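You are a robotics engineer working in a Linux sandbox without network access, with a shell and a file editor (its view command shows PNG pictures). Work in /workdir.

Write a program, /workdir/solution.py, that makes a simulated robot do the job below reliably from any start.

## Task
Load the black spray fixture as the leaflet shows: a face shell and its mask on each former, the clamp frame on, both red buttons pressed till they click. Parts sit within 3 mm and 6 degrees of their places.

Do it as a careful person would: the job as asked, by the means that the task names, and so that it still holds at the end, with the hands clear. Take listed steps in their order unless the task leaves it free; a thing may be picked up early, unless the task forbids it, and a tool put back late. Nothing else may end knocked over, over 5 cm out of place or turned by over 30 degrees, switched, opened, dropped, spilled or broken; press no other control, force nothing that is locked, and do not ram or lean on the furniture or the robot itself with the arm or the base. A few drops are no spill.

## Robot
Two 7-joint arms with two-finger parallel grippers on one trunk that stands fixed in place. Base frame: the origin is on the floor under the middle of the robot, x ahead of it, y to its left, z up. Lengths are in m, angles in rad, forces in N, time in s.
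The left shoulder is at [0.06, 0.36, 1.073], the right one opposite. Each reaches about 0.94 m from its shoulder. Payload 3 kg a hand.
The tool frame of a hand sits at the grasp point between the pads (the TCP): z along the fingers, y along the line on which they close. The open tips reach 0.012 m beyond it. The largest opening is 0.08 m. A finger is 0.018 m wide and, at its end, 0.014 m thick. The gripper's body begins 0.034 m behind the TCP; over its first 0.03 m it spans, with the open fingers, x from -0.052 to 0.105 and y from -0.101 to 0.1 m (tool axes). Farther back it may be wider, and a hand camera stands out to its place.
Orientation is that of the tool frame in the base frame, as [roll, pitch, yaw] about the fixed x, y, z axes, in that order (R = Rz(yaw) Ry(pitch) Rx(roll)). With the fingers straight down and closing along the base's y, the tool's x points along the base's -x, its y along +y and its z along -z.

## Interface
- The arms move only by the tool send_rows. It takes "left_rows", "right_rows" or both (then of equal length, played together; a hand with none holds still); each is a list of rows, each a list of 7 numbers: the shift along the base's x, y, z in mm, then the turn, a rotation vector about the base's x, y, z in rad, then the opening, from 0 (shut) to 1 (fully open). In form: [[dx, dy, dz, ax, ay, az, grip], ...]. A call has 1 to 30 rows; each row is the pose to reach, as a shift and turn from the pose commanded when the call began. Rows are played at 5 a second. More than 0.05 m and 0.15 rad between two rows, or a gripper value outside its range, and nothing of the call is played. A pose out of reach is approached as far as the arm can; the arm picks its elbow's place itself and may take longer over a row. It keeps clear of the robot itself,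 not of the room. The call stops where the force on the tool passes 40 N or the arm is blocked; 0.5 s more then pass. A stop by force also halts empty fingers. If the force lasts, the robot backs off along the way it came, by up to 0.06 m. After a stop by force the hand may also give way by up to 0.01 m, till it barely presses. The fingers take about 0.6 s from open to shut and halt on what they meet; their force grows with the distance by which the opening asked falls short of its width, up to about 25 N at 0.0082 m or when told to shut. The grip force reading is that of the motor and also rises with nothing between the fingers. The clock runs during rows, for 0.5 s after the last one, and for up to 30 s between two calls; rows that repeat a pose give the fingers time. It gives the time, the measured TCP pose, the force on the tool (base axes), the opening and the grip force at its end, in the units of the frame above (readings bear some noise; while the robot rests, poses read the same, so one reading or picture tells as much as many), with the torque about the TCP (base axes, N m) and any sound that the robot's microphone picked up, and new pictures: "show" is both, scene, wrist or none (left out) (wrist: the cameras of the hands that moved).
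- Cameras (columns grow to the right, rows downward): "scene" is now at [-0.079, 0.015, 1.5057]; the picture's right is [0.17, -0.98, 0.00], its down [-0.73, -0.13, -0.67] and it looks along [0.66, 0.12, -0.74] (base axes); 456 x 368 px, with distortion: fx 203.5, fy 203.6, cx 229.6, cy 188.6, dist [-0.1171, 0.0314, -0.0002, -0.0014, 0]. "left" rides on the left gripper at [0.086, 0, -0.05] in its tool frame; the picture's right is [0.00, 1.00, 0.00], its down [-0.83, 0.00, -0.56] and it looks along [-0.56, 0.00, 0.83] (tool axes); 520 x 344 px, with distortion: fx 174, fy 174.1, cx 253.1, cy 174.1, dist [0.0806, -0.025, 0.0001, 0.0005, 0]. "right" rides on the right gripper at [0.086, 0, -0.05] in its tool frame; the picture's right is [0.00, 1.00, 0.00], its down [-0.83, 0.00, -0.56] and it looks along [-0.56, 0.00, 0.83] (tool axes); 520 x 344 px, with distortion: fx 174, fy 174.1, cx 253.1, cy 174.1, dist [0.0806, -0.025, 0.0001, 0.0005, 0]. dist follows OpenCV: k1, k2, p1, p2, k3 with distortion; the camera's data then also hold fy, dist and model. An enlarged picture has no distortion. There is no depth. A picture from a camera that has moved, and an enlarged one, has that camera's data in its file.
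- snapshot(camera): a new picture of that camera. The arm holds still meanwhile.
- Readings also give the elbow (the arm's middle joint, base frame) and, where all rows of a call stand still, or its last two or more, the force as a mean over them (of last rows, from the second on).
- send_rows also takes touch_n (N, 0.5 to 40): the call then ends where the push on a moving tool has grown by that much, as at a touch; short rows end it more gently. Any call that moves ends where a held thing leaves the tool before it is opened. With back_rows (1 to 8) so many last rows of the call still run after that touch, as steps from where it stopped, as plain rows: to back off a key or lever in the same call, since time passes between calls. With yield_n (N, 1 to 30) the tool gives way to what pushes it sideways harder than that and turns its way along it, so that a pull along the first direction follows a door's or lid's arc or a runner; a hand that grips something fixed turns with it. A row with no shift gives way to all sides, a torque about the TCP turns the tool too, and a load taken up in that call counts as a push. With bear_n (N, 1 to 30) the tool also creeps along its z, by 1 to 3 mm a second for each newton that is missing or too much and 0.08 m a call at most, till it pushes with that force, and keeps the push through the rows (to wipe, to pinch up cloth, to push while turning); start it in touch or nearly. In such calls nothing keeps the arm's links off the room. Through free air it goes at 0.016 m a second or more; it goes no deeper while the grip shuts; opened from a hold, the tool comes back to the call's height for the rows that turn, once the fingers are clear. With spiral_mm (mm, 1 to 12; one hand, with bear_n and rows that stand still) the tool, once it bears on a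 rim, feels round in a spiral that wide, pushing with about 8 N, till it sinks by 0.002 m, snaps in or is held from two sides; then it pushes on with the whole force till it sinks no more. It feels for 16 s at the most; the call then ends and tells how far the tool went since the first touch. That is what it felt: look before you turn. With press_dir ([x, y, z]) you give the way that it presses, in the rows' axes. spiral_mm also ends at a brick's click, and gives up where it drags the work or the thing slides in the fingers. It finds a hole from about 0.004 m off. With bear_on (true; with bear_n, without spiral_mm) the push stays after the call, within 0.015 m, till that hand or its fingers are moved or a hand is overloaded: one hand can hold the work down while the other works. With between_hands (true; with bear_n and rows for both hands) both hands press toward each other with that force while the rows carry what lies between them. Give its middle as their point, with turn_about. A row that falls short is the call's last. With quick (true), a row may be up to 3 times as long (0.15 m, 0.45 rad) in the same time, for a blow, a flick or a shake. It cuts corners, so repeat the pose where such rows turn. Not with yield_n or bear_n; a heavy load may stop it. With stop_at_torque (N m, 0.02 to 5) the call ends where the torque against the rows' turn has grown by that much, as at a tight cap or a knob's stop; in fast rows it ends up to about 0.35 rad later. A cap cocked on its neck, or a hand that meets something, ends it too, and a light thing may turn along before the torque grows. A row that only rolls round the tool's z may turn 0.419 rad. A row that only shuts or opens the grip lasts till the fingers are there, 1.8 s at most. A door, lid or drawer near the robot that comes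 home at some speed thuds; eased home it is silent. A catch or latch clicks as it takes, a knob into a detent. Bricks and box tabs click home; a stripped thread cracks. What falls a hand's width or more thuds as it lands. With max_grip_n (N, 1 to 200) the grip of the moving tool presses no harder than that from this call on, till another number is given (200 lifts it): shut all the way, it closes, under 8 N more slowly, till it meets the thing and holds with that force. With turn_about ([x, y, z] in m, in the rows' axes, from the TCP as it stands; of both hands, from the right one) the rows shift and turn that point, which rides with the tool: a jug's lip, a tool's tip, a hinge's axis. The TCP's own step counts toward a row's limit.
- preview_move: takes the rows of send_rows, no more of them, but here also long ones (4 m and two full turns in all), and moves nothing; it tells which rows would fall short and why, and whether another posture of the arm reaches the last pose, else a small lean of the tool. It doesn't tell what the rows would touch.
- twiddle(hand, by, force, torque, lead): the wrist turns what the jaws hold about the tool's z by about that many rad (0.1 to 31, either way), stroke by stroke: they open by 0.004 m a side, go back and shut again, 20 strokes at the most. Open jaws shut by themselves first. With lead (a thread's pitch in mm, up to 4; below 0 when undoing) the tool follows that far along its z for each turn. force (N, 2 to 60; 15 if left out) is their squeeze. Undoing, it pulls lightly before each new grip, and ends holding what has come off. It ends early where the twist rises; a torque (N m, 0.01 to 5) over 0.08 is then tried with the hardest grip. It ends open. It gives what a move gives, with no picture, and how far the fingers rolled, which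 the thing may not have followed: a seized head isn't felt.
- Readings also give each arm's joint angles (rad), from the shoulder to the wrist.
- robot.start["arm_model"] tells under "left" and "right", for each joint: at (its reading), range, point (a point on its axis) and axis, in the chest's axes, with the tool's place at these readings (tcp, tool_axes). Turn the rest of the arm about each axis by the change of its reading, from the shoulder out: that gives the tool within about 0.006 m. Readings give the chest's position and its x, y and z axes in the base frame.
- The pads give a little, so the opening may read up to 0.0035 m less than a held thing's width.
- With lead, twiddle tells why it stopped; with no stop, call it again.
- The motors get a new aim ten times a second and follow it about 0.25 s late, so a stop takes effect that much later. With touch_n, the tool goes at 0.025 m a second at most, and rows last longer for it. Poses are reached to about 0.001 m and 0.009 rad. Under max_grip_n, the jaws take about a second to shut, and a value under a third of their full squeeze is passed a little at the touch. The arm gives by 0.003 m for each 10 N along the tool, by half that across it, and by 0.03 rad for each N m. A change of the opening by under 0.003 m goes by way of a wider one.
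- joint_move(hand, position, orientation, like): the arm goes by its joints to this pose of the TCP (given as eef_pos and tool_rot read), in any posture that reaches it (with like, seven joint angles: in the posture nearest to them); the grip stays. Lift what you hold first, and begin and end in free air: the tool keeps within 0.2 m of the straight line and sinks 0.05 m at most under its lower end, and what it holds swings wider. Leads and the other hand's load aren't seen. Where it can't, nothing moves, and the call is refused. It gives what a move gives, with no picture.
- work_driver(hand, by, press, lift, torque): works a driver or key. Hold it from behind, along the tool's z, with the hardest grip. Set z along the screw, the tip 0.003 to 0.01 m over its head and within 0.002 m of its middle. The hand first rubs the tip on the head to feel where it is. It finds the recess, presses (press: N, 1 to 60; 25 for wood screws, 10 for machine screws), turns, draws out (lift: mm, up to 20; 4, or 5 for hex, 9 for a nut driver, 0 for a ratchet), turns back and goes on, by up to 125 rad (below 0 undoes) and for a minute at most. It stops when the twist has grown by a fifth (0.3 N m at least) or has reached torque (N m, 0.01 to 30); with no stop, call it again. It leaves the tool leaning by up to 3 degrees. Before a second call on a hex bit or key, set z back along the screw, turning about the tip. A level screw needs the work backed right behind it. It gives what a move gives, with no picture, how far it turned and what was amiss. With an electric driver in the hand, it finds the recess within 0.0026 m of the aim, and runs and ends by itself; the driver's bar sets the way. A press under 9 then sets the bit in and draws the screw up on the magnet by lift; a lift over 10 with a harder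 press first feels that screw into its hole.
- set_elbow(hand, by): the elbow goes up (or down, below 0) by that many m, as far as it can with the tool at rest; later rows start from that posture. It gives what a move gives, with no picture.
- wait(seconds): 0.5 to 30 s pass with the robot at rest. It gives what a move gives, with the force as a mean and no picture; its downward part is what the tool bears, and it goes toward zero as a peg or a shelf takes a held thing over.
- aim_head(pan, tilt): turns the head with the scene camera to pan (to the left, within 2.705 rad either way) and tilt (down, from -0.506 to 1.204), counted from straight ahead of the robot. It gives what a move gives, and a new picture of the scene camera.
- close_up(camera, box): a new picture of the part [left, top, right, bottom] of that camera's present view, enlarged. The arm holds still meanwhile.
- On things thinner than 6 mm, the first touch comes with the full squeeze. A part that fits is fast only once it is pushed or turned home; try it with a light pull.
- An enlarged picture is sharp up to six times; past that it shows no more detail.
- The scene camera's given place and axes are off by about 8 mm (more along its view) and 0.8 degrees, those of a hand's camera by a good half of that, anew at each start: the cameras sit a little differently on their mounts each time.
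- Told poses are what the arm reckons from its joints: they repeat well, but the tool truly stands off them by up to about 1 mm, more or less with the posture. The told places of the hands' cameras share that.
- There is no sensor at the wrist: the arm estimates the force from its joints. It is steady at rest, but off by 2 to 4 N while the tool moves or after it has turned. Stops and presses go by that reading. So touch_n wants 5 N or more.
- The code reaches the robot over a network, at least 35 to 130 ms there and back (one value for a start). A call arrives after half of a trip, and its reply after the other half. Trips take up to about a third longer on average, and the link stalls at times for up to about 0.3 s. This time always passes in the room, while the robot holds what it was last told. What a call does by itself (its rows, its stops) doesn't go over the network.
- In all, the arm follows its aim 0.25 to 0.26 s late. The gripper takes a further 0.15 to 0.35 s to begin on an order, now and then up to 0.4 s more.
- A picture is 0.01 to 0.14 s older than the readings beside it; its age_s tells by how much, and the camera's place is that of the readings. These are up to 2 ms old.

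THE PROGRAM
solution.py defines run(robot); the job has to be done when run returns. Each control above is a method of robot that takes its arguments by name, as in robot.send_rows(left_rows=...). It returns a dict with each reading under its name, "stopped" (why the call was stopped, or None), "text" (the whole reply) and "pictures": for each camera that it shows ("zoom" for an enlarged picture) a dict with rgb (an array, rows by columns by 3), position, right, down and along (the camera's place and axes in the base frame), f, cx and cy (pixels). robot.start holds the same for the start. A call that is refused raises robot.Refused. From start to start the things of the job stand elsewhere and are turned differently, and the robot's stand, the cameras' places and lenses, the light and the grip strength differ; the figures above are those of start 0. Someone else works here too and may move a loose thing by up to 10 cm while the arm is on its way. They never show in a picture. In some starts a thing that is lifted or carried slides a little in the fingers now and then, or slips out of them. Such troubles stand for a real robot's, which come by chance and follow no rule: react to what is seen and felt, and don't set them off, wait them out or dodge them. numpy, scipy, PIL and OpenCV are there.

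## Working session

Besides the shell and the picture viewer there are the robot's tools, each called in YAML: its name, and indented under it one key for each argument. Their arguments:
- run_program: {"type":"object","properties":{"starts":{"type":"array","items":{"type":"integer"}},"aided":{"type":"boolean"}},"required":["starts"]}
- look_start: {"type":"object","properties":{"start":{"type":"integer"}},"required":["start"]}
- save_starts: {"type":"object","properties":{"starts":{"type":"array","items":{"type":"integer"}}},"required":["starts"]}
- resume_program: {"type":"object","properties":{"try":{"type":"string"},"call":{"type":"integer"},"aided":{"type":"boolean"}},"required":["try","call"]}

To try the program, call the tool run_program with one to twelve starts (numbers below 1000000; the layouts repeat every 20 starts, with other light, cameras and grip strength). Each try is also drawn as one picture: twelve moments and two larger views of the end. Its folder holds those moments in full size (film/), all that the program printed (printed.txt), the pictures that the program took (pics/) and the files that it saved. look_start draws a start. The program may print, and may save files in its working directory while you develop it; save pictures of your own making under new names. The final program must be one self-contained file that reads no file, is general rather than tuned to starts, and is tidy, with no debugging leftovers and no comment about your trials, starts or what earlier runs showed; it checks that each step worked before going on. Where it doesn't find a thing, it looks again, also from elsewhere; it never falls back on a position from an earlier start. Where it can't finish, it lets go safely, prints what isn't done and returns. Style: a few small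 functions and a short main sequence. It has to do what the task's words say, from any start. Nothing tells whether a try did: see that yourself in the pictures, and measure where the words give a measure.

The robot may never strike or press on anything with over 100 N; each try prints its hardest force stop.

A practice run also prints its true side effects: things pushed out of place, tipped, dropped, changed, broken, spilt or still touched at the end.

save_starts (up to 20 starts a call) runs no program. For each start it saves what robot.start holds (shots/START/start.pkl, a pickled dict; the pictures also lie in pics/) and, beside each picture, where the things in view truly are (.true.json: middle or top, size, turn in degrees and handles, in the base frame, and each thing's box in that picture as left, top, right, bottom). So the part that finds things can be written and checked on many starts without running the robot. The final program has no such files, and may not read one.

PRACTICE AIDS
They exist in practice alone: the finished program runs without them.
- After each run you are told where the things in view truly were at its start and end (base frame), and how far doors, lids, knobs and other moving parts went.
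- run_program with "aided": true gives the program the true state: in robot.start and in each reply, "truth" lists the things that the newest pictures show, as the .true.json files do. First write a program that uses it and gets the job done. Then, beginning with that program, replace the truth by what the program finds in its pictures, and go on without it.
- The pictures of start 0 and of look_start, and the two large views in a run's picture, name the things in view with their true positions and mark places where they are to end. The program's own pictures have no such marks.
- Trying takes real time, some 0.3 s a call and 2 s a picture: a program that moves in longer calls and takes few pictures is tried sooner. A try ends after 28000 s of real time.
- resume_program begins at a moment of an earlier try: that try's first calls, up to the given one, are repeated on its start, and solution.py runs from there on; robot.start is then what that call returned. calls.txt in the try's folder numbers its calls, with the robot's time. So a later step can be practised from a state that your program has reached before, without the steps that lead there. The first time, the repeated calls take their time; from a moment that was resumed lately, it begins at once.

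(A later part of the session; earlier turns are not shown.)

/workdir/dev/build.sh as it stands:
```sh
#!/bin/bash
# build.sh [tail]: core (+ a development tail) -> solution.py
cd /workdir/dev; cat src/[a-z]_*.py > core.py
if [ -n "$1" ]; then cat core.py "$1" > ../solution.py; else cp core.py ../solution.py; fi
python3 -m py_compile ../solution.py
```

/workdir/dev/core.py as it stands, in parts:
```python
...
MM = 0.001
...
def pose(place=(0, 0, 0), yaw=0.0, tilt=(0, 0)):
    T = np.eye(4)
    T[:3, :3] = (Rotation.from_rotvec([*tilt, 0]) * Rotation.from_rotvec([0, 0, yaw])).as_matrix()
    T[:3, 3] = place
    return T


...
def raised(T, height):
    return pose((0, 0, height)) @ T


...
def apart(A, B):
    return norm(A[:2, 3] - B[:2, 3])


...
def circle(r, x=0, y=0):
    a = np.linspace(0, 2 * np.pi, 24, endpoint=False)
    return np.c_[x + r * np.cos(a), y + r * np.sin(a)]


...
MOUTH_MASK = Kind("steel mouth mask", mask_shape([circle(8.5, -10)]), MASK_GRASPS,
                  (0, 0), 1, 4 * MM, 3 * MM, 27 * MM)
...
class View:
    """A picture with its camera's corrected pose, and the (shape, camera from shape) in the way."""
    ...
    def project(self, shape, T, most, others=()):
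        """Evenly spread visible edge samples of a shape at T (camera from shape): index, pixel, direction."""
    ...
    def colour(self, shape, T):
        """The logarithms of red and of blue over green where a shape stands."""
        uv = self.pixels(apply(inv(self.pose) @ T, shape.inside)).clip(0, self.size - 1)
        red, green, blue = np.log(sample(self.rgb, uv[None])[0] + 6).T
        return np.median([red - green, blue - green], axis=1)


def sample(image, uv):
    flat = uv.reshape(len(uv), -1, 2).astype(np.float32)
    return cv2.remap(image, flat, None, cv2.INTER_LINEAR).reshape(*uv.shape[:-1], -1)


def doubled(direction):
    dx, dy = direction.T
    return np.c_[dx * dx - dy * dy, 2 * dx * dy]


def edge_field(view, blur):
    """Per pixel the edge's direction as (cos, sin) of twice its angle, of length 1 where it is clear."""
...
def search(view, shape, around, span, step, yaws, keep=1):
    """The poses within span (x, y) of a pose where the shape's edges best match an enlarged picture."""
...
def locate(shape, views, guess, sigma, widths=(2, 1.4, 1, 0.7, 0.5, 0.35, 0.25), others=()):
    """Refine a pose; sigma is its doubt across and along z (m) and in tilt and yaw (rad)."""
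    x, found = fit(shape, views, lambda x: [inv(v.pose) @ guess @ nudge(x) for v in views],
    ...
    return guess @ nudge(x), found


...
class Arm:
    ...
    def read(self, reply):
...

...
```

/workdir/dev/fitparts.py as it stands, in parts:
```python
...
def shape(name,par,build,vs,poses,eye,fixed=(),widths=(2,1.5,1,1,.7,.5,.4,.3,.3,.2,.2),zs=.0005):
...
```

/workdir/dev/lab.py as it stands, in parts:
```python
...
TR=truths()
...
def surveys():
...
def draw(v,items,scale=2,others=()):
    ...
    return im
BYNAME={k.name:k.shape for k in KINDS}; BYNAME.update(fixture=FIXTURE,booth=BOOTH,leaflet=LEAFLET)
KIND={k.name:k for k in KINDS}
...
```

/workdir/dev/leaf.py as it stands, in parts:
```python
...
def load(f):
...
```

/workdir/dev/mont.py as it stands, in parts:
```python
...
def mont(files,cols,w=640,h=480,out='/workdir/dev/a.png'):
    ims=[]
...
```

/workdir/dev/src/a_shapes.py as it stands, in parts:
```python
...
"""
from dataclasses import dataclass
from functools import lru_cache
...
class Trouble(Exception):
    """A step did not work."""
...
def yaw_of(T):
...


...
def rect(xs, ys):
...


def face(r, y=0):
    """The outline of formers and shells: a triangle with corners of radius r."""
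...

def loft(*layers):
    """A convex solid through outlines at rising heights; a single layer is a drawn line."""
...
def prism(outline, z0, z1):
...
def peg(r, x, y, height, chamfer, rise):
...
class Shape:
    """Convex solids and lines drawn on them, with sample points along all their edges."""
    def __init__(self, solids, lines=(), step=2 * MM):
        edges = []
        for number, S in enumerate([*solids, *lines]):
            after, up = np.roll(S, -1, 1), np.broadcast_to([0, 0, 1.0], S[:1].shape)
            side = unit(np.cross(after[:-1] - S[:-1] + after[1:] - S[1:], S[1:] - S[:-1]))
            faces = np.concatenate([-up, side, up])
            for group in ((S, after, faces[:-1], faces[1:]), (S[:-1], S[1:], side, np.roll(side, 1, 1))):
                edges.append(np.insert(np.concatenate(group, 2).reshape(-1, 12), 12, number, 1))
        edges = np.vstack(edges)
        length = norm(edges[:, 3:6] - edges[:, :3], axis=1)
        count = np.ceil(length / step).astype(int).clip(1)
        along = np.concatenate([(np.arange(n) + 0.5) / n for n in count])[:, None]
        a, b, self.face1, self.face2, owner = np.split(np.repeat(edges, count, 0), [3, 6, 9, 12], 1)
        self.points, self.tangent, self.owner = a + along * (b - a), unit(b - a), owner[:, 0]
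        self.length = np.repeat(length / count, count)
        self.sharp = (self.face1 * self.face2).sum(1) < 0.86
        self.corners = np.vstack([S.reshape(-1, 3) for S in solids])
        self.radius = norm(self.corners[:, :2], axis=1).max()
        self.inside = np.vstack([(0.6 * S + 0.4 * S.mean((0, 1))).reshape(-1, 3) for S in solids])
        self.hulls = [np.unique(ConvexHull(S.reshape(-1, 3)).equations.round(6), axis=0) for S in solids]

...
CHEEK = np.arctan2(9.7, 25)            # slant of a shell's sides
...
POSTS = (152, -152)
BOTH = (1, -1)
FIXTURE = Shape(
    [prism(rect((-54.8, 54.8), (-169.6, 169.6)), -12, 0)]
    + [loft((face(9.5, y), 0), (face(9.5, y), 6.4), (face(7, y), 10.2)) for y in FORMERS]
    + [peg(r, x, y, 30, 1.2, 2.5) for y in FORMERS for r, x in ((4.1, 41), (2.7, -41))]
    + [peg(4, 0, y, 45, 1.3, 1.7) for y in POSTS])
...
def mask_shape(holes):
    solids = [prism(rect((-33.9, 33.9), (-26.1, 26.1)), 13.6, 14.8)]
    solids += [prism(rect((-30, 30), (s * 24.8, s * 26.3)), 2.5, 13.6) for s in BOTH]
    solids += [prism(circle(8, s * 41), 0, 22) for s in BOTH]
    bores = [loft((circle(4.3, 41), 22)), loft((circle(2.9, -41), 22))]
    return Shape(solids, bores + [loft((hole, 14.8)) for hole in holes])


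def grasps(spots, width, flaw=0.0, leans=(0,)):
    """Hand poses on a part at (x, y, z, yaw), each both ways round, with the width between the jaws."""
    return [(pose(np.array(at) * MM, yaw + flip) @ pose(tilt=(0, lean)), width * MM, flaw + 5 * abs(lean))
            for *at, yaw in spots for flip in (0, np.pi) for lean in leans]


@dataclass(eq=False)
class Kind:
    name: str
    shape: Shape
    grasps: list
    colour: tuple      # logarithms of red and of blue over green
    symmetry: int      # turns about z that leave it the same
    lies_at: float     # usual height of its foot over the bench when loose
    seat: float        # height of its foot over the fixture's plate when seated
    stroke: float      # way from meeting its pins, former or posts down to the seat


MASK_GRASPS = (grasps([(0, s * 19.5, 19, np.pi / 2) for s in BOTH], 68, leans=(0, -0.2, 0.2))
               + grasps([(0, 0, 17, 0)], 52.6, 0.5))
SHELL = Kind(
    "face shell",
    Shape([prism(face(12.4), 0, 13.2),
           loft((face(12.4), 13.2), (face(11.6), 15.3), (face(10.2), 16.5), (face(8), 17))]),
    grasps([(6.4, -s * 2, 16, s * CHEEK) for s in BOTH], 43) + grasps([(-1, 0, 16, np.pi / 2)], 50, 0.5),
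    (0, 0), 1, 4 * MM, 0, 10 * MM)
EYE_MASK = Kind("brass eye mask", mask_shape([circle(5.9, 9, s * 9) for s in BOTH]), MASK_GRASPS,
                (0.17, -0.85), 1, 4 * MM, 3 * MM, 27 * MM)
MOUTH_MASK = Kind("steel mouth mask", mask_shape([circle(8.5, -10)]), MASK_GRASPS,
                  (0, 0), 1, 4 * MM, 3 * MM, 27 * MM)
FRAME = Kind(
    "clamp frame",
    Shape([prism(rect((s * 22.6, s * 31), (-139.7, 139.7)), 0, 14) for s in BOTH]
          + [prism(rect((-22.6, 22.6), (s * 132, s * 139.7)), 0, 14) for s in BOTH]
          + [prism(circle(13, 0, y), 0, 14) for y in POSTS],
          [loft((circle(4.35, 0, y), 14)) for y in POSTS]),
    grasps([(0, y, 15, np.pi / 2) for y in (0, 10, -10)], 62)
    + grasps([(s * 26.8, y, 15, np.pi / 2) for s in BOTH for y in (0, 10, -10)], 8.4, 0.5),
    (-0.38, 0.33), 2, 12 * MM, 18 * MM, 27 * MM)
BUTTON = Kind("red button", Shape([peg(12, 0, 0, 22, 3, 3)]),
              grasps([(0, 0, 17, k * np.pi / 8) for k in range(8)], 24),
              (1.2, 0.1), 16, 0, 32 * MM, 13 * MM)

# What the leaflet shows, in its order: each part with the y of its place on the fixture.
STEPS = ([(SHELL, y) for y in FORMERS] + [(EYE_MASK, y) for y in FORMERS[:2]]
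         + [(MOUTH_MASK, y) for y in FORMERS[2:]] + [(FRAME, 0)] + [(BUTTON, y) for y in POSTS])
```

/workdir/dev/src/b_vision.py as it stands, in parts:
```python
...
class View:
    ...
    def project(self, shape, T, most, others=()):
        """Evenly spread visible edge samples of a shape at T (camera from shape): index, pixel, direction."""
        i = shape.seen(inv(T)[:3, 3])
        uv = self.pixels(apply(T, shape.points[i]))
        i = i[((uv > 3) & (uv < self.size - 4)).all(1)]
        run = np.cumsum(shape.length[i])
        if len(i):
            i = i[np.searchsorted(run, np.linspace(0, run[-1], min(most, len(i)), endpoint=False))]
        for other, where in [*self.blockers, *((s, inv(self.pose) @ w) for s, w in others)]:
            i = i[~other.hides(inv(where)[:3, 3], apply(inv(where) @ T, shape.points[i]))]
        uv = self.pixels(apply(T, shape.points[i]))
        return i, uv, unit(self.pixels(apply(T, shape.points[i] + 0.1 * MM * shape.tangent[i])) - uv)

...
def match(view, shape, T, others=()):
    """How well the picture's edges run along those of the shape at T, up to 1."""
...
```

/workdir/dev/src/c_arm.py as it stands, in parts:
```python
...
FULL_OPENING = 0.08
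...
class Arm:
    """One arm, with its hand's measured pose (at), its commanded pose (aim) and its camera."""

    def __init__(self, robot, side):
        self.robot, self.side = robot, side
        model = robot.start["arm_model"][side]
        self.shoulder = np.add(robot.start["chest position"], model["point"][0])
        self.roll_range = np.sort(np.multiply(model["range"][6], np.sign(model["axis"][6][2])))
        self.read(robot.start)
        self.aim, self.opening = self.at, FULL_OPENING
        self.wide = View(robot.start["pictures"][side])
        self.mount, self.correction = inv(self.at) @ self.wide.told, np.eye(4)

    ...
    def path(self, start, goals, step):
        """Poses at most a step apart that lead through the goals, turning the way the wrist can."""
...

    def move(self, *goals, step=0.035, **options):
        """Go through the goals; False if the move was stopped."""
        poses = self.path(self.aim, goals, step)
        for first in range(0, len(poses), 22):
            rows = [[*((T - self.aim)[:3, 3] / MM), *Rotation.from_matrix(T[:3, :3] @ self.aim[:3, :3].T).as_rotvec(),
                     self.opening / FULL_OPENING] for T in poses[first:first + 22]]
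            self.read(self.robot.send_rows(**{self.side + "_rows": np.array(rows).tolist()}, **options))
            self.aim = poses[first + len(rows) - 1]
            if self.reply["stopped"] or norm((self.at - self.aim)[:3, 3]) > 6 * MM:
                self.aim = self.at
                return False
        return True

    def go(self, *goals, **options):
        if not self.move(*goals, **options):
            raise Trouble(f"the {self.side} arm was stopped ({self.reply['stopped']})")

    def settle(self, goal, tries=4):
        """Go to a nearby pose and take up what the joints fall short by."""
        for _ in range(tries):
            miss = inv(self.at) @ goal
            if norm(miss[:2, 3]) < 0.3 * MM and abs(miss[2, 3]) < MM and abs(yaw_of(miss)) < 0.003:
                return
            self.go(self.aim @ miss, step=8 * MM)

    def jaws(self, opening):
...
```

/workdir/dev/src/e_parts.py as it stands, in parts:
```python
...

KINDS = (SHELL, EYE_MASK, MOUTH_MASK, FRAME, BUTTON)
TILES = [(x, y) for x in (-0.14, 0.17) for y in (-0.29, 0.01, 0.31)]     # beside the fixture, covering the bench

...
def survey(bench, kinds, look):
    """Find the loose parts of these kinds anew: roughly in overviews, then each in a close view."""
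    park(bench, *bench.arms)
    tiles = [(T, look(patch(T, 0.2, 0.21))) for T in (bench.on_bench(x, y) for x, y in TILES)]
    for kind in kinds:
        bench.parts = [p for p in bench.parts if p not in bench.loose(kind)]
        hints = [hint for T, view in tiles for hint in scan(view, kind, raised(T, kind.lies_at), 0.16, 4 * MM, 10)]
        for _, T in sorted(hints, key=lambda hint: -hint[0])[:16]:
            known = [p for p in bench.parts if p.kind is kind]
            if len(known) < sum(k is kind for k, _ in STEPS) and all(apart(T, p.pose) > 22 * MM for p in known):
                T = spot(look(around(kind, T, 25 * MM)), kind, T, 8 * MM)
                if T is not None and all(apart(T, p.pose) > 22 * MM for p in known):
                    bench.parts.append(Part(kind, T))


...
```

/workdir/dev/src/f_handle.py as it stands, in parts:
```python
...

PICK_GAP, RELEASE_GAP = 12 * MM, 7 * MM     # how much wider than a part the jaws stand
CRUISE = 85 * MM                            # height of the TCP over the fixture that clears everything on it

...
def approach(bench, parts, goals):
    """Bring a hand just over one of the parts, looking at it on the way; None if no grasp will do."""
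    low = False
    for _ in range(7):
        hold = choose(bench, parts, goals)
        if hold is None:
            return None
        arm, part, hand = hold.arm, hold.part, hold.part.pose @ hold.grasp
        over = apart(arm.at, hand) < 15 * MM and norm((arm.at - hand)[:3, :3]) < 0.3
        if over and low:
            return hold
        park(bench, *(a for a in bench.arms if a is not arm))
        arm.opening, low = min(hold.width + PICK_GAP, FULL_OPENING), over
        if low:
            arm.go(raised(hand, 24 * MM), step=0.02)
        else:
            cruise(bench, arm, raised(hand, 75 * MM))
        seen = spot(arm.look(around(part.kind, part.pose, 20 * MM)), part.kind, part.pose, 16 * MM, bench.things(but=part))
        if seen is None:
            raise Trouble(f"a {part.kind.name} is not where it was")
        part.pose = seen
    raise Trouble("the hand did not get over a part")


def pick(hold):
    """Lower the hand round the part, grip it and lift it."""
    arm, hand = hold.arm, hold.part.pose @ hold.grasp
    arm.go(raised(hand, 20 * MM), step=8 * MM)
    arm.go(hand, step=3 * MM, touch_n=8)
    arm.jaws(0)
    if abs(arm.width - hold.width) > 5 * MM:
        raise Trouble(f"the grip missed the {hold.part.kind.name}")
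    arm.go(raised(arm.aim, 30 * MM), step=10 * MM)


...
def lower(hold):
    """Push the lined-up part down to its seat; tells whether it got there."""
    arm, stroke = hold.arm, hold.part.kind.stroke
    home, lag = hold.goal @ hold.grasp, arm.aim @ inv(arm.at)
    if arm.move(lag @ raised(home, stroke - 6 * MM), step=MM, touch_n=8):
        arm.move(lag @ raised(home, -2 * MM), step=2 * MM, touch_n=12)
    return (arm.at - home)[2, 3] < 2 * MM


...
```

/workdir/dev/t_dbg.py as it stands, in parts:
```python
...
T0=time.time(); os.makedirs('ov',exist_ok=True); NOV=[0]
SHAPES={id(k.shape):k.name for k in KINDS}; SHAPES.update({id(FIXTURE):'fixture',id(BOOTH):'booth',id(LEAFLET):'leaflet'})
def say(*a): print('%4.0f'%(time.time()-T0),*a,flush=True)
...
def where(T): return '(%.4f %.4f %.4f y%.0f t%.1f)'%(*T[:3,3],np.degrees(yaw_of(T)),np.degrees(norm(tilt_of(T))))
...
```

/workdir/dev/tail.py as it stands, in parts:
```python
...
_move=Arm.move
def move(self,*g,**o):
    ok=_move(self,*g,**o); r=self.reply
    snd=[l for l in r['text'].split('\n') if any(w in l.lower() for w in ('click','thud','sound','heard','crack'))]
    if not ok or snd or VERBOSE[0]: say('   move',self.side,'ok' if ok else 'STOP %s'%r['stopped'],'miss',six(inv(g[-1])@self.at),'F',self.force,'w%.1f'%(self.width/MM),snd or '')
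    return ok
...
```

View /workdir/dev/a.png

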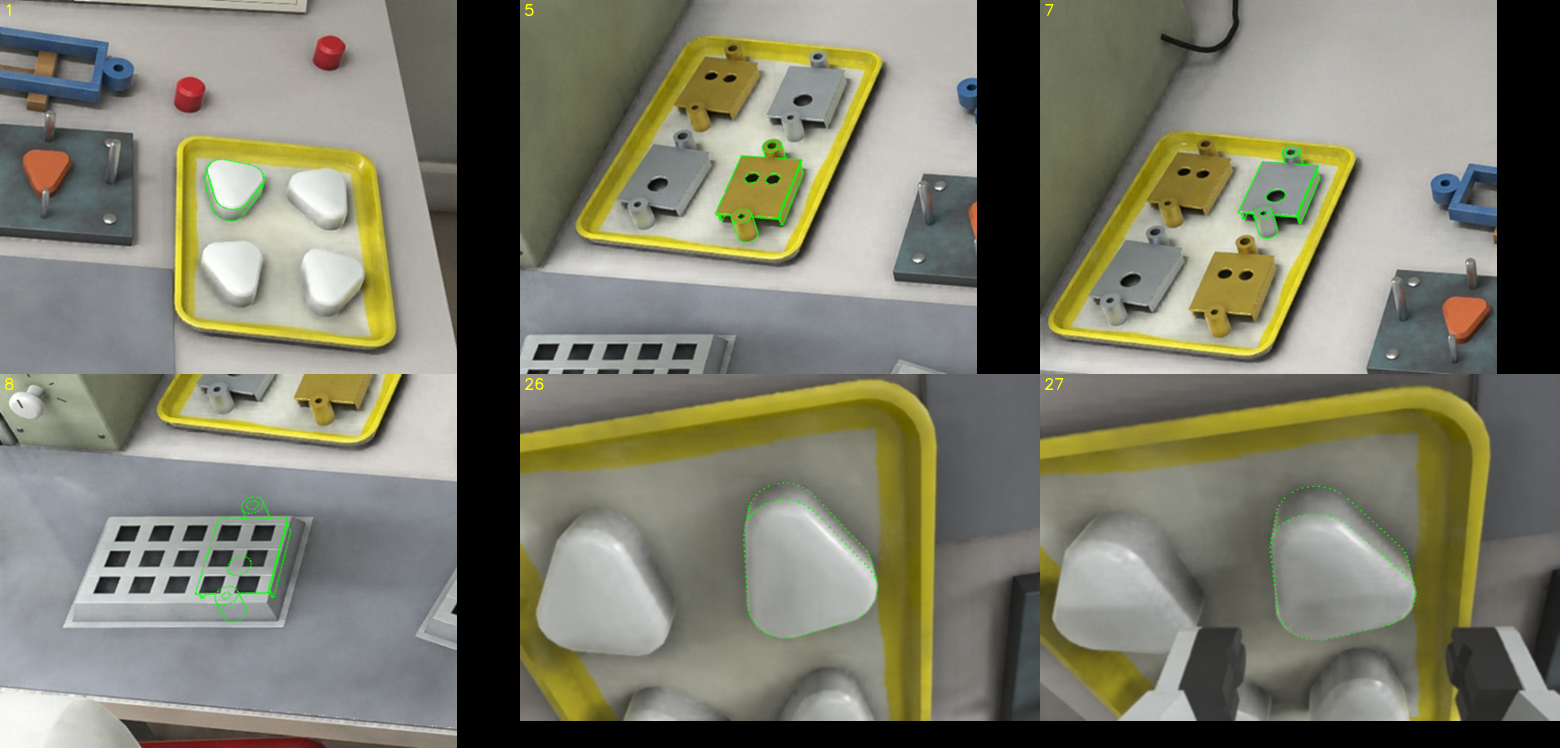

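```bash
cd /workdir/dev; cat > det3.py <<'E'
from lab import *
import core
def picview(f,corr=np.eye(4)):
    d=json.load(open(f.replace('.png','.json'))); d['rgb']=cv2.imread(f)[...,::-1]; return View(d,corr)
k=MOUTH_MASK
for step,ys in ((4,1.5),(3,1.5),(3,1.0)):
  print('step',step,ys);t0=time.time()
  for n,F,furn,views in surveys():
    yaws=np.arange(0,2*np.pi,ys*step*MM/k.shape.radius)
    H=[(s,T) for t,v in views for s,T in search(v,k.shape,raised(t,k.lies_at),(.16,.16),step*MM,yaws,10) if norm(v.colour(k.shape,T)-k.colour)<.45]
    H.sort(key=lambda h:-h[0])
    r=[next(((i,round(float(s),2)) for i,(s,T) in enumerate(H) if apart(T,Q)<.012),None) for kk,Q in TR[n%20] if kk is k]
    print(n,r,end='; ')
  print((time.time()-t0)/11)
E
./build.sh; python3 det3.py
```

```text
step 4 1.5
0 [(21, 0.43), (0, 0.61)]; 10 [(1, 0.51), (0, 0.57)]; 101 [(18, 0.42), (0, 0.59)]; 102 [(1, 0.49), (0, 0.56)]; 103 [(4, 0.47), (0, 0.6)]; 104 [(25, 0.43), (0, 0.63)]; 105 [(8, 0.45), (0, 0.63)]; 106 [(1, 0.51), (0, 0.61)]; 107 [(2, 0.5), (0, 0.6)]; 108 [(10, 0.46), (0, 0.63)]; 109 [(4, 0.5), (0, 0.6)]; 1.477620319886641
step 3 1.5
0 [(1, 0.51), (0, 0.7)]; 10 [(1, 0.54), (0, 0.65)]; 101 [(1, 0.55), (0, 0.64)]; 102 [(8, 0.45), (0, 0.62)]; 103 [(1, 0.53), (0, 0.7)]; 104 [(23, 0.43), (0, 0.66)]; 105 [(1, 0.57), (0, 0.63)]; 106 [(1, 0.56), (0, 0.69)]; 107 [(1, 0.62), (0, 0.66)]; 108 [(12, 0.46), (0, 0.7)]; 109 [(3, 0.49), (0, 0.58)]; 3.204428260976618
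step 3 1.0
0 [(1, 0.51), (0, 0.7)]; 10 [(1, 0.54), (0, 0.65)]; 101 [(1, 0.56), (0, 0.64)]; 102 [(6, 0.48), (0, 0.67)]; 103 [(1, 0.53), (0, 0.67)]; 104 [(21, 0.44), (0, 0.71)]; 105 [(1, 0.53), (0, 0.63)]; 106 [(1, 0.61), (0, 0.69)]; 107 [(1, 0.62), (0, 0.67)]; 108 [(14, 0.46), (0, 0.68)]; 109 [(1, 0.54), (0, 0.59)]; 4.678810249675404
```

```bash
cd /workdir/dev; cat > det4.py <<'E'
from lab import *
k=MOUTH_MASK; ims=[]
for n,F,furn,views in surveys():
    if n not in (104,108,102): continue
    for kk,Q in TR[n%20]:
        if kk is not k: continue
        t,v=views[5]
        P,f=locate(k.shape,[v],Q,(0.005,0.001,0.02,0.05),(4,3,2,1.5,1))
        i,uv,d=v.project(k.shape,inv(v.pose)@P,90)
        fld=edge_field(v,max(.8,.5*3*MM*v.f/(inv(v.pose)@P)[2,3]))
        sc=(sample(fld,uv[None])[0]*doubled(d)).sum(1)
        c=uv.mean(0).astype(int); x0,y0=np.maximum(c-40,0)
        im=cv2.resize(v.rgb[y0:y0+80,x0:x0+80,::-1].astype(np.uint8),None,fx=6,fy=6,interpolation=cv2.INTER_CUBIC)
        for u,s in zip(uv,sc): cv2.circle(im,tuple(((u-[x0,y0]+.5)*6).astype(int)),3,(0,255,0) if s>.5 else (0,255,255) if s>0 else (0,0,255),-1)
        cv2.putText(im,'%d %.2f'%(n,sc.mean()),(5,20),0,.7,(255,0,255),2); ims.append(im)
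mont(ims,3,480,480)
E
python3 det4.py
```

```text
(no output)
```

View /workdir/dev/a.png

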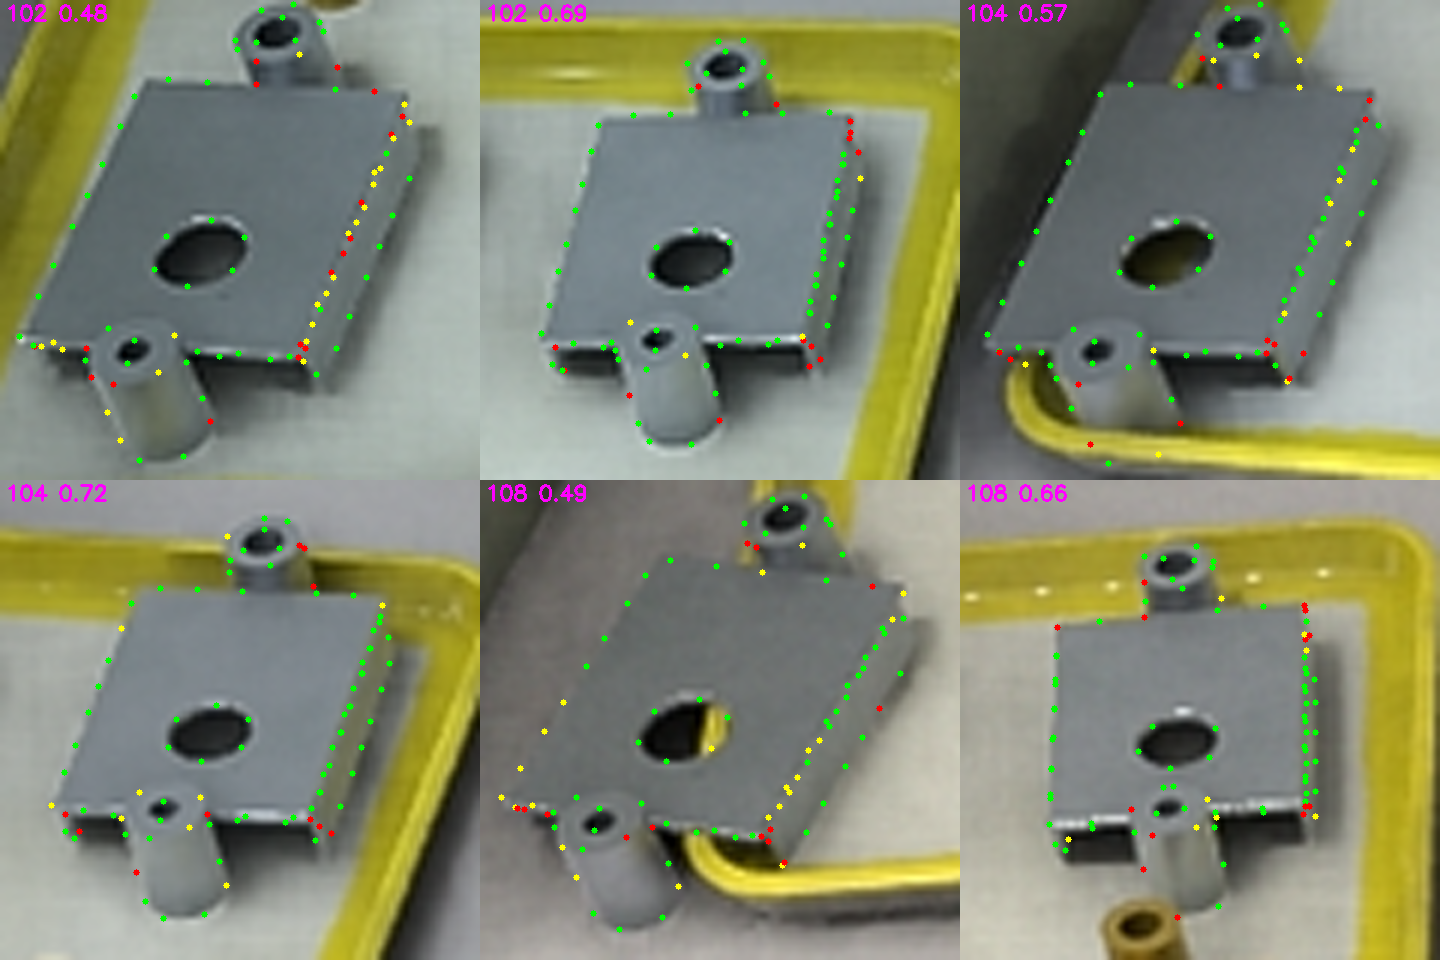

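```bash
cd /workdir/dev; python3 - <<'E'
s=open('src/a_shapes.py').read()
s=s.replace("""    solids += [prism(rect((-30, 30), (s * 24.8, s * 26.3)), 2.5, 13.6) for s in BOTH]
""","""    solids += [loft(*((rect((-30, 30), (s * 24.8, s * y)), z) for y, z in ((26.3, 2.5), (26.3, 13.7), (25.8, 14.65))))
               for s in BOTH]
""")
s=s.replace("        self.length = np.repeat(length / count, count)\n","        self.weight = np.repeat(length / count, count) * np.where(self.owner < len(solids), 1, 3)\n")
s=s.replace('''def grasps(''','''def tray_shape(dx, dy):
    """The rim of a tray with these half sizes."""
    layers = ((4, 9, 0), (0, 4.5, 14))
    return Shape([loft(*((rect((s * (dx - a), s * (dx - b)), (8 - dy, dy - 8)), z) for a, b, z in layers)) for s in BOTH]
                 + [loft(*((rect((8 - dx, dx - 8), (s * (dy - a), s * (dy - b))), z) for a, b, z in layers)) for s in BOTH],
                 step=4 * MM)


def grasps(''')
old=s[s.index("@dataclass(eq=False)\nclass Kind"):s.index("# What the leaflet")]
s=s.replace(old,'''@dataclass(eq=False)
class Kind:
    name: str
    count: int
    shape: Shape
    colour: tuple          # logarithms of red and of blue over green
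    symmetry: int = 1      # turns about z that leave it the same
    lies_at: float = 0     # usual height of its foot over the bench when loose
    seat: float = 0        # height of its foot over the fixture's plate when seated
    stroke: float = 0      # way from meeting its pins, former or posts down to the seat
    grasps: tuple = ()


SHELL = Kind(
    "face shell", 4,
    Shape([prism(face(12.4), 0, 13.2),
           loft((face(12.4), 13.2), (face(11.6), 15.3), (face(10.2), 16.5), (face(8), 17))]),
    colour=(0, 0), lies_at=4 * MM, stroke=10 * MM,
    grasps=grasps([(6.4, -s * 2, 16, s * CHEEK) for s in BOTH], 43) + grasps([(-1, 0, 16, np.pi / 2)], 50, 0.5))
EYE_MASK = Kind(
    "brass eye mask", 2, mask_shape([circle(5.9, 9, s * 9) for s in BOTH]),
    colour=(0.17, -0.85), lies_at=4 * MM, seat=3 * MM, stroke=27 * MM,
    grasps=grasps([(0, s * 19.5, 19, np.pi / 2) for s in BOTH], 68, leans=(0, -0.2, 0.2))
    + grasps([(0, 0, 17, 0)], 52.6, 0.5))
MOUTH_MASK = replace(EYE_MASK, name="steel mouth mask", shape=mask_shape([circle(8.5, -10)]), colour=(0, 0))
FRAME = Kind(
    "clamp frame", 1,
    Shape([prism(rect((s * 22.6, s * 31), (-139.7, 139.7)), 0, 14) for s in BOTH]
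          + [prism(rect((-22.6, 22.6), (s * 132, s * 139.7)), 0, 14) for s in BOTH]
          + [prism(circle(13, 0, y), 0, 14) for y in POSTS],
          [loft((circle(4.35, 0, y), 14)) for y in POSTS]),
    colour=(-0.38, 0.33), symmetry=2, lies_at=12 * MM, seat=18 * MM, stroke=27 * MM,
    grasps=grasps([(0, y, 15, np.pi / 2) for y in (0, 10, -10)], 62)
    + grasps([(s * 26.8, y, 15, np.pi / 2) for s in BOTH for y in (0, 10, -10)], 8.4, 0.5))
BUTTON = Kind(
    "red button", 2, Shape([peg(12, 0, 0, 22, 3, 3)]),
    colour=(1.2, 0.1), symmetry=16, seat=32 * MM, stroke=13 * MM,
    grasps=grasps([(0, 0, 17, k * np.pi / 8) for k in range(8)], 24))
TRAYS = [Kind("tray", 1, tray_shape(*half), colour=(0.05, -1.3), symmetry=2) for half in ((95, 77.5), (130, 95))]
KINDS = (SHELL, EYE_MASK, MOUTH_MASK, FRAME, BUTTON, *TRAYS)

''')
s=s.replace("from dataclasses import dataclass","from dataclasses import dataclass, replace")
open('src/a_shapes.py','w').write(s)
s=open('src/b_vision.py').read()
s=s.replace("shape.length[i]","shape.weight[i]")
open('src/b_vision.py','w').write(s)
s=open('src/e_parts.py').read()
s=s.replace("KINDS = (SHELL, EYE_MASK, MOUTH_MASK, FRAME, BUTTON)\n","")
s=s.replace("sum(k is kind for k, _ in STEPS)","kind.count")
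open('src/e_parts.py','w').write(s)
s=open('lab.py').read()
s=s.replace("BYNAME={k.name:k.shape for k in KINDS};","BYNAME={k.name:k.shape for k in KINDS}; BYNAME.update(tray0=TRAYS[0].shape,tray1=TRAYS[1].shape);")
open('lab.py','w').write(s)
s=open('t_dbg.py').read()
s=s.replace("{id(FIXTURE):'fixture',","{id(FIXTURE):'fixture',id(TRAYS[0].shape):'tray0',id(TRAYS[1].shape):'tray1',")
open('t_dbg.py','w').write(s)
E
./build.sh; sed -i 's/((4,1.5),(3,1.5),(3,1.0))/((4,1.5),(3,1.5))/' det3.py; python3 det3.py
cat > det5.py <<'E'
from lab import *
ims=[]
for n,F,furn,views in surveys():
  for k in TRAYS:
    yaws=np.arange(0,np.pi,1.5*4*MM/k.shape.radius)
    H=[(s,T,v) for t,v in views for s,T in search(v,k.shape,t,(.16,.16),4*MM,yaws,4)]
    H.sort(key=lambda h:-h[0])
    s,T,v=H[0]; P,f=locate(k.shape,[v],T,(5*MM,2*MM,.02,.1))
    print(n,[(round(float(s),2),v.colour(k.shape,T).round(2).tolist()) for s,T,v in H[:3]],P[:3,3],round(np.degrees(yaw_of(P))),'%.2f'%match(v,k.shape,P))
    if n in(0,104,102): ims.append(draw(v,[(k.shape,P)]))
mont(ims,3,520,430)
E
python3 det5.py
```

```text
step 4 1.5
0 [(5, 0.38), (0, 0.59)]; 10 [(0, 0.54), (1, 0.5)]; 101 [(2, 0.43), (0, 0.61)]; 102 [(1, 0.53), (0, 0.57)]; 103 [(1, 0.49), (0, 0.67)]; 104 [(1, 0.48), (0, 0.59)]; 105 [(1, 0.5), (0, 0.58)]; 106 [(0, 0.58), (2, 0.56)]; 107 [(1, 0.47), (0, 0.59)]; 108 [(1, 0.46), (0, 0.7)]; 109 [(1, 0.55), (0, 0.62)]; 1.5527604276483709
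step 3 1.5
0 [(1, 0.56), (0, 0.67)]; 10 [(1, 0.58), (0, 0.62)]; 101 [(1, 0.6), (0, 0.61)]; 102 [(1, 0.56), (0, 0.67)]; 103 [(1, 0.64), (0, 0.76)]; 104 [(1, 0.56), (0, 0.68)]; 105 [(1, 0.61), (0, 0.62)]; 106 [(0, 0.7), (1, 0.66)]; 107 [(1, 0.63), (0, 0.64)]; 108 [(1, 0.45), (0, 0.75)]; 109 [(0, 0.63), (1, 0.58)]; 3.097647775303234
0 [(0.75, [-0.019999999552965164, -0.7400000095367432]), (0.61, [-0.07000000029802322, 0.029999999329447746]), (0.59, [-0.05999999865889549, -0.029999999329447746])] [ 0.528 -0.198  0.749] 176 0.71
0 [(0.74, [-0.019999999552965164, -1.0]), (0.62, [-0.05000000074505806, -0.0]), (0.58, [-0.07000000029802322, 0.03999999910593033])] [0.762 0.405 0.749] 178 0.75
10 [(0.79, [0.20999999344348907, -1.2400000095367432]), (0.66, [0.20999999344348907, -0.6700000166893005]), (0.65, [0.1599999964237213, -0.10999999940395355])] [ 0.548 -0.239  0.75 ] 4 0.76
10 [(0.81, [0.20999999344348907, -1.2400000095367432]), (0.6, [0.1899999976158142, -0.23000000417232513]), (0.56, [0.1599999964237213, -0.11999999731779099])] [0.712 0.377 0.75 ] 1 0.78
101 [(0.8, [0.03999999910593033, -0.8600000143051147]), (0.64, [0.019999999552965164, -0.019999999552965164]), (0.64, [0.05999999865889549, -0.7200000286102295])] [ 0.549 -0.183  0.75 ] 178 0.72
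101 [(0.82, [0.07999999821186066, -1.1299999952316284]), (0.65, [0.07000000029802322, -0.20999999344348907]), (0.55, [0.029999999329447746, -0.019999999552965164])] [0.668 0.44  0.751] 178 0.83
102 [(0.79, [-0.0, -1.0]), (0.62, [0.009999999776482582, -0.7900000214576721]), (0.59, [0.0, -1.159999966621399])] [ 0.515 -0.187  0.75 ] 10 0.78
102 [(0.77, [0.0, -1.1200000047683716]), (0.63, [-0.0, -0.05999999865889549]), (0.55, [-0.029999999329447746, -0.07999999821186066])] [0.633 0.43  0.75 ] 6 0.74
103 [(0.78, [0.05999999865889549, -0.7099999785423279]), (0.66, [0.05999999865889549, -0.8299999833106995]), (0.58, [0.07000000029802322, -1.0499999523162842])] [ 0.565 -0.196  0.75 ] 176 0.74
103 [(0.84, [0.05999999865889549, -0.75]), (0.61, [0.03999999910593033, -0.11999999731779099]), (0.59, [0.05000000074505806, -0.09000000357627869])] [0.688 0.424 0.751] 13 0.81
104 [(0.77, [0.03999999910593033, -1.0800000429153442]), (0.66, [-0.009999999776482582, 0.009999999776482582]), (0.62, [0.019999999552965164, -0.4000000059604645])] [ 0.554 -0.195  0.751] 1 0.75
104 [(0.75, [0.019999999552965164, -0.6800000071525574]), (0.62, [0.03999999910593033, -0.18000000715255737]), (0.56, [-0.0, 0.009999999776482582])] [0.668 0.447 0.751] 180 0.67
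105 [(0.83, [0.05999999865889549, -1.090000033378601]), (0.66, [0.03999999910593033, -0.20999999344348907]), (0.61, [0.07000000029802322, -1.1200000047683716])] [ 0.515 -0.189  0.751] 10 0.79
105 [(0.83, [0.07000000029802322, -1.190000057220459]), (0.55, [0.05000000074505806, -0.14000000059604645]), (0.55, [0.019999999552965164, -0.029999999329447746])] [0.722 0.406 0.751] 176 0.82
106 [(0.74, [0.019999999552965164, -0.41999998688697815]), (0.66, [0.03999999910593033, -0.7200000286102295]), (0.64, [0.03999999910593033, -0.7900000214576721])] [ 0.548 -0.195  0.75 ] 4 0.68
106 [(0.83, [0.03999999910593033, -0.8999999761581421]), (0.56, [-0.009999999776482582, -0.009999999776482582]), (0.56, [-0.0, -0.009999999776482582])] [0.657 0.419 0.75 ] 175 0.84
107 [(0.78, [0.03999999910593033, -1.1200000047683716]), (0.66, [-0.009999999776482582, -0.019999999552965164]), (0.62, [-0.0, 0.0])] [ 0.553 -0.18   0.75 ] 180 0.73
107 [(0.83, [0.03999999910593033, -0.9900000095367432]), (0.6, [0.03999999910593033, -0.10999999940395355]), (0.54, [-0.009999999776482582, 0.009999999776482582])] [0.69  0.415 0.75 ] 14 0.76
108 [(0.79, [0.05999999865889549, -0.8799999952316284]), (0.6, [0.07000000029802322, -1.1399999856948853]), (0.55, [0.029999999329447746, -0.05999999865889549])] [ 0.571 -0.197  0.749] 175 0.74
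108 [(0.71, [0.07000000029802322, -0.7699999809265137]), (0.63, [0.07000000029802322, -0.12999999523162842]), (0.59, [0.07000000029802322, -0.09000000357627869])] [0.739 0.411 0.75 ] 12 0.67
109 [(0.77, [0.019999999552965164, -0.9800000190734863]), (0.63, [0.029999999329447746, -1.1100000143051147]), (0.61, [0.029999999329447746, -1.0499999523162842])] [ 0.508 -0.19   0.751] 4 0.73
109 [(0.83, [0.019999999552965164, -1.2899999618530273]), (0.64, [-0.019999999552965164, -0.10999999940395355]), (0.62, [-0.009999999776482582, -0.09000000357627869])] [0.635 0.437 0.75 ] 175 0.82
```

View /workdir/dev/a.png

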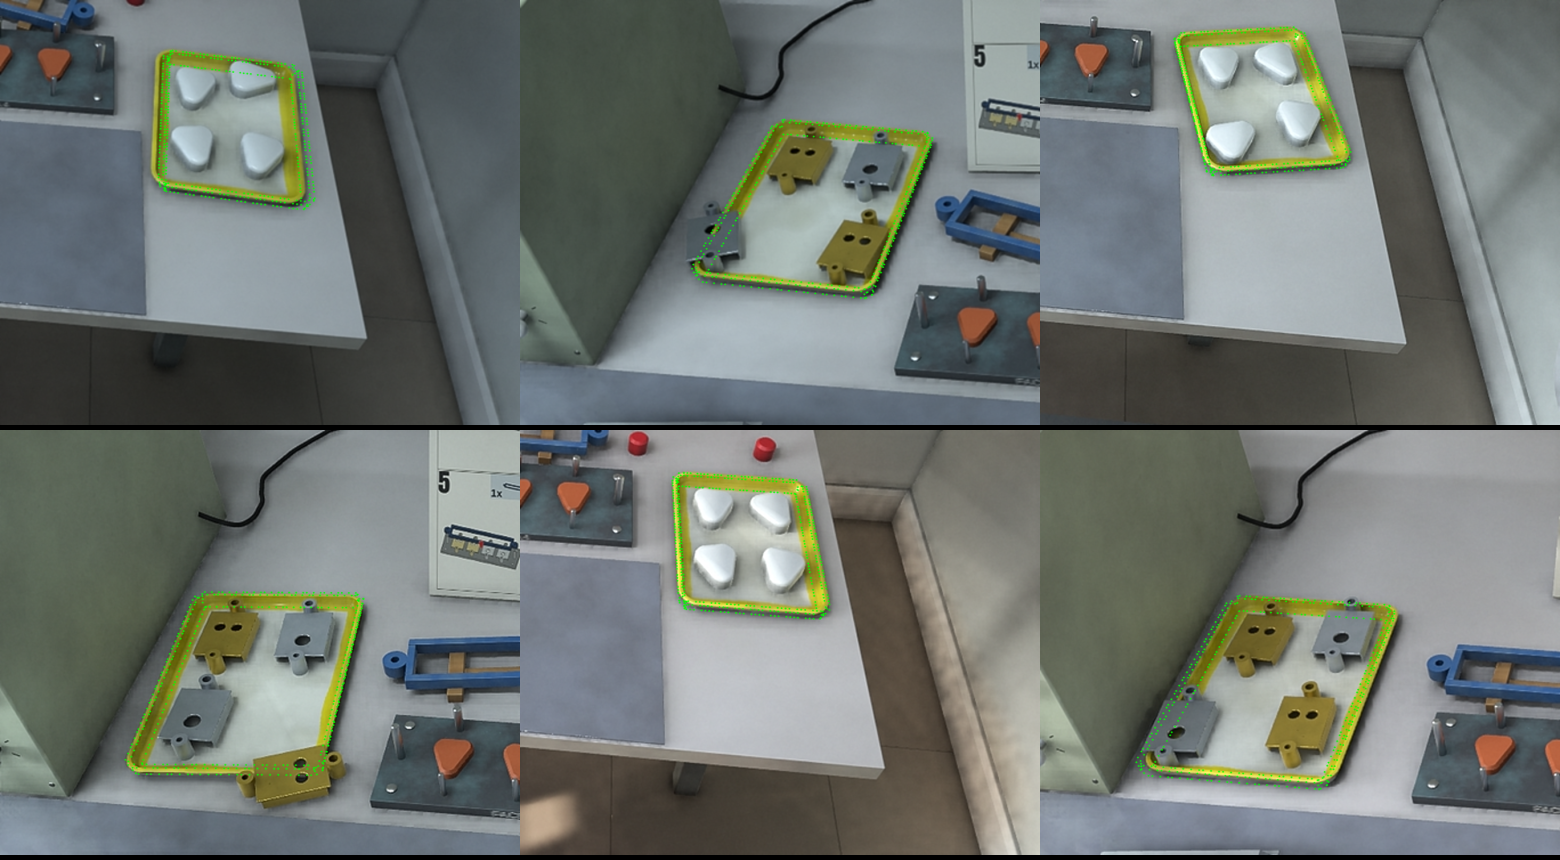

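```bash
cd /workdir/dev; cat > det6.py <<'E'
from lab import *
TT={}
cur=None
for l in open('truths.txt'):
    if l.startswith('START'): cur=int(l.split()[1])
    m=re.match(r'\s+tray of face (\w+) \[(.*?)\] \[(.*?)\] (\S+) ',l)
    if m: p=np.array(eval(m[2]));p[2]=.75;TT[cur,int(m[1]=='masks')]=pose(p,np.radians(float(m[4])+90))
def shape(dx,dy,layers,liner,cut=8):
    return Shape([loft(*((rect((s * (dx - a), s * (dx - b)), (cut - dy, dy - cut)), z) for a, b, z in layers)) for s in BOTH]
                 + [loft(*((rect((cut - dx, dx - cut), (s * (dy - a), s * (dy - b))), z) for a, b, z in layers)) for s in BOTH],
                 [loft((rect((liner-dx,dx-liner),(liner-dy,dy-liner)),4))] if liner else [],step=4 * MM)
S=list(surveys())
for layers,liner in ((((4,4.6,2),(0,4.5,14)),0),(((4,4.6,2),(0,4.5,14)),12),(((4,4.6,2),(0,4.5,14)),14),(((4,4.6,2),(0,4.5,14)),16),(((4,14,4),(0,4.5,14)),0),(((0,4,12),(0,4,14)),0),(((0,4,12),(0,4,14)),14)):
  E=[];M=[]
  for j,half in enumerate(((95,77.5),(130,95))):
    sh=shape(*half,layers,liner)
    for n,F,furn,views in S:
      if (n%20,j) not in TT: continue
      Q=TT[n%20,j]; t,v=views[5 if j else 0]
      s,T=search(v,sh,Q,(.02,.02),2*MM,np.radians(np.arange(-3,4,1)))[0]
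      P,f=locate(sh,[v],T,(5*MM,2*MM,.02,.1))
      off=np.mean([(locate(k.shape,[v],R,(0.005,0.0005,0.01,0.05),(4,3,2,1.5,1))[0]-R)[:3,3] for k,R in TR[n%20] if k in ((EYE_MASK,) if j else (SHELL,))],0)
      E.append(((P-Q)[:3,3]-off)*1000);M.append(match(v,sh,P))
  E=np.array(E);print(layers,liner,'mean',E.mean(0),'sd',E.std(0),'max',abs(E).max(0),'match %.2f'%np.mean(M))
E
python3 det6.py
```

```text
((4, 4.6, 2), (0, 4.5, 14)) 0 mean [-0.77  -2.515 -0.019] sd [2.026 2.122 0.215] max [3.833 4.917 0.468] match 0.77
((4, 4.6, 2), (0, 4.5, 14)) 12 mean [-2.988  0.848 -0.037] sd [2.601 3.573 0.547] max [7.3   6.149 1.306] match 0.72
((4, 4.6, 2), (0, 4.5, 14)) 14 mean [-2.294  0.401 -0.392] sd [1.456 1.753 0.376] max [6.537 4.093 1.159] match 0.77
((4, 4.6, 2), (0, 4.5, 14)) 16 mean [-1.597  0.028 -0.016] sd [1.061 0.458 0.201] max [2.945 1.006 0.426] match 0.79
((4, 14, 4), (0, 4.5, 14)) 0 mean [-0.74  -0.326 -0.337] sd [1.82  1.591 0.241] max [4.508 4.653 0.725] match 0.81
((0, 4, 12), (0, 4, 14)) 0 mean [-0.182 -1.908 -0.004] sd [0.844 4.75  0.198] max [ 1.512 12.403  0.341] match 0.84
((0, 4, 12), (0, 4, 14)) 14 mean [-1.384 -1.178 -0.354] sd [0.846 2.176 0.302] max [2.732 4.889 0.797] match 0.81
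```

```bash
cd /workdir/dev; sed -i 's/^for layers,liner in .*/for layers,liner in ((((4,4.6,2),(0,4.5,14)),17),(((5,5.6,2),(0,5.5,14)),16),(((7,7.6,2),(0,5,14)),16),(((7,7.6,2),(0,5,14)),17),(((6,6.5,4),(0,6,14)),17),(((4,17,4),(0,5,14)),0)):/' det6.py; python3 det6.py
```

```text
((4, 4.6, 2), (0, 4.5, 14)) 17 mean [-1.979 -0.014  0.421] sd [1.    0.405 0.206] max [3.464 0.802 0.761] match 0.79
((5, 5.6, 2), (0, 5.5, 14)) 16 mean [-1.539  0.034 -0.041] sd [0.841 0.417 0.176] max [2.615 1.017 0.413] match 0.78
((7, 7.6, 2), (0, 5, 14)) 16 mean [-1.4    0.09   0.031] sd [0.74  0.466 0.292] max [2.302 0.934 0.784] match 0.80
((7, 7.6, 2), (0, 5, 14)) 17 mean [-1.525  0.089  0.458] sd [0.761 0.395 0.197] max [2.753 0.631 0.832] match 0.80
((6, 6.5, 4), (0, 6, 14)) 17 mean [-1.895 -0.928  0.29 ] sd [1.143 3.933 0.136] max [ 4.578 16.573  0.446] match 0.77
((4, 17, 4), (0, 5, 14)) 0 mean [-1.477  0.13   0.126] sd [1.251 0.412 0.152] max [3.026 0.734 0.49 ] match 0.82
```

```bash
cd /workdir/dev; python3 - <<'E'
import re
s=open('src/a_shapes.py').read()
old=s[s.index("def tray_shape"):s.index("def grasps(")]
s=s.replace(old,'''def tray_shape(dx, dy):
    """The rim and the paper liner of a tray with these half sizes."""
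    def wall(half, length, axes):
        return [loft(*((rect((s * (half - a), s * (half - b)), (8 - length, length - 8))[::axes, ::axes], z)
                       for a, b, z in ((7, 7.6, 2), (0, 5, 14)))) for s in BOTH]

    return Shape(wall(dx, dy, 1) + wall(dy, dx, -1), [loft((rect((16 - dx, dx - 16), (16 - dy, dy - 16)), 4))], 4 * MM)


''')
s=s.replace("colour=(0.05, -1.3)","colour=(0.05, -1.0)")
s=s.replace("""    grasps=grasps([(6.4, -s * 2, 16, s * CHEEK) for s in BOTH], 43) + grasps([(-1, 0, 16, np.pi / 2)], 50, 0.5))""",
"""    grasps=grasps([(6.4, -s * 2, 16, s * CHEEK) for s in BOTH], 43) + grasps([(-1, 0, 16, np.pi / 2)], 50, 0.5)
    + grasps([(6.4, -s * 2, 23, s * CHEEK) for s in BOTH], 43, 3.5))""")
s=s.replace("""    + grasps([(0, 0, 17, 0)], 52.6, 0.5))""","""    + grasps([(0, 0, 17, 0)], 52.6, 0.5) + grasps([(0, s * 19.5, 23.5, np.pi / 2) for s in BOTH], 68, 3.5))""")
open('src/a_shapes.py','w').write(s)

s=open('src/c_arm.py').read()
s=s.replace('''"""One arm, with its hand's measured pose (at), its commanded pose (aim) and its camera."""''','''"""One arm, with its hand's measured pose (at), the opening asked of its jaws, and its camera."""''')
s=s.replace("self.aim, self.opening = self.at, FULL_OPENING","self.opening = FULL_OPENING")
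old=s[s.index("    def move(self"):s.index("    def go(self")]
s=s.replace(old,'''    def move(self, *goals, step=0.035, **options):
        """Go through the goals; False if the move was stopped or fell short."""
        poses = self.path(self.at, goals, step)
        for first in range(0, len(poses), 22):
            stretch = poses[first:first + 22]
            rows = [[*((T - self.at)[:3, 3] / MM), *Rotation.from_matrix(T[:3, :3] @ self.at[:3, :3].T).as_rotvec(),
                     self.opening / FULL_OPENING] for T in stretch]
            self.read(self.robot.send_rows(**{self.side + "_rows": np.array(rows).tolist()}, **options))
            if self.reply["stopped"] or norm((self.at - stretch[-1])[:3, 3]) > 6 * MM:
                return False
        return True

''')
s=s.replace("self.go(self.aim @ miss, step=8 * MM)","self.go(goal, step=8 * MM)")
s=s.replace("self.aim","self.at")
open('src/c_arm.py','w').write(s)
s=open('src/d_bench.py').read().replace("arm.aim","arm.at"); open('src/d_bench.py','w').write(s)
s=open('src/e_parts.py').read()
s=s.replace("0.16, 4 * MM, 10)","0.16, 3 * MM, 10)").replace("[:16]:","[:10]:")
open('src/e_parts.py','w').write(s)
s=open('src/f_handle.py').read()
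s=s.replace("PICK_GAP, RELEASE_GAP = 12 * MM, 7 * MM     # how much wider than a part the jaws stand\nCRUISE = 85 * MM                            # height","GAP = 8 * MM           # how much wider than a part the open jaws stand\nCRUISE = 85 * MM       # height")
s=s.replace("PICK_GAP","GAP").replace("RELEASE_GAP","GAP")
s=s.replace("""    home, lag = hold.goal @ hold.grasp, arm.aim @ inv(arm.at)
""","""    home = hold.goal @ hold.grasp
""").replace("lag @ ","")
s=s.replace("arm.aim","arm.at")
s=s.replace("""        part.pose = seen
""","""        if apart(seen, part.pose) < 7 * MM:     # an error of the overview, which its neighbours share
            for other in bench.parts:
                if other is not part and not other.seated and apart(other.pose, seen) < 0.16:
                    other.pose = pose((*(seen - part.pose)[:2, 3], 0)) @ other.pose
        part.pose = seen
""")
s=s.replace("""    arm.go(hand, step=3 * MM, touch_n=8)
    arm.jaws(0)
""","""    if not arm.move(hand, step=2.5 * MM, touch_n=6):
        if (arm.at - hand)[2, 3] > 8 * MM:
            raise Trouble(f"a finger met something beside the {hold.part.kind.name}")
        arm.go(raised(arm.at, MM))
    arm.jaws(0)
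    hold.grasp = raised(hold.grasp, (arm.at - hand)[2, 3])
""")
open('src/f_handle.py','w').write(s)
E
cat t_dbg.py t_first.py > tail.py; ./build.sh tail.py; python3 -c "
from lab import *
print([t.shape.corners.max(0) for t in TRAYS]); print(TRAYS[0].shape.face1[[0,200,600]])"
```

```text
[array([0.095, 0.077, 0.014]), array([0.13 , 0.095, 0.014])]
[[-0. -0. -1.]
 [-0. -0. -1.]
 [-0. -0. -1.]]
```

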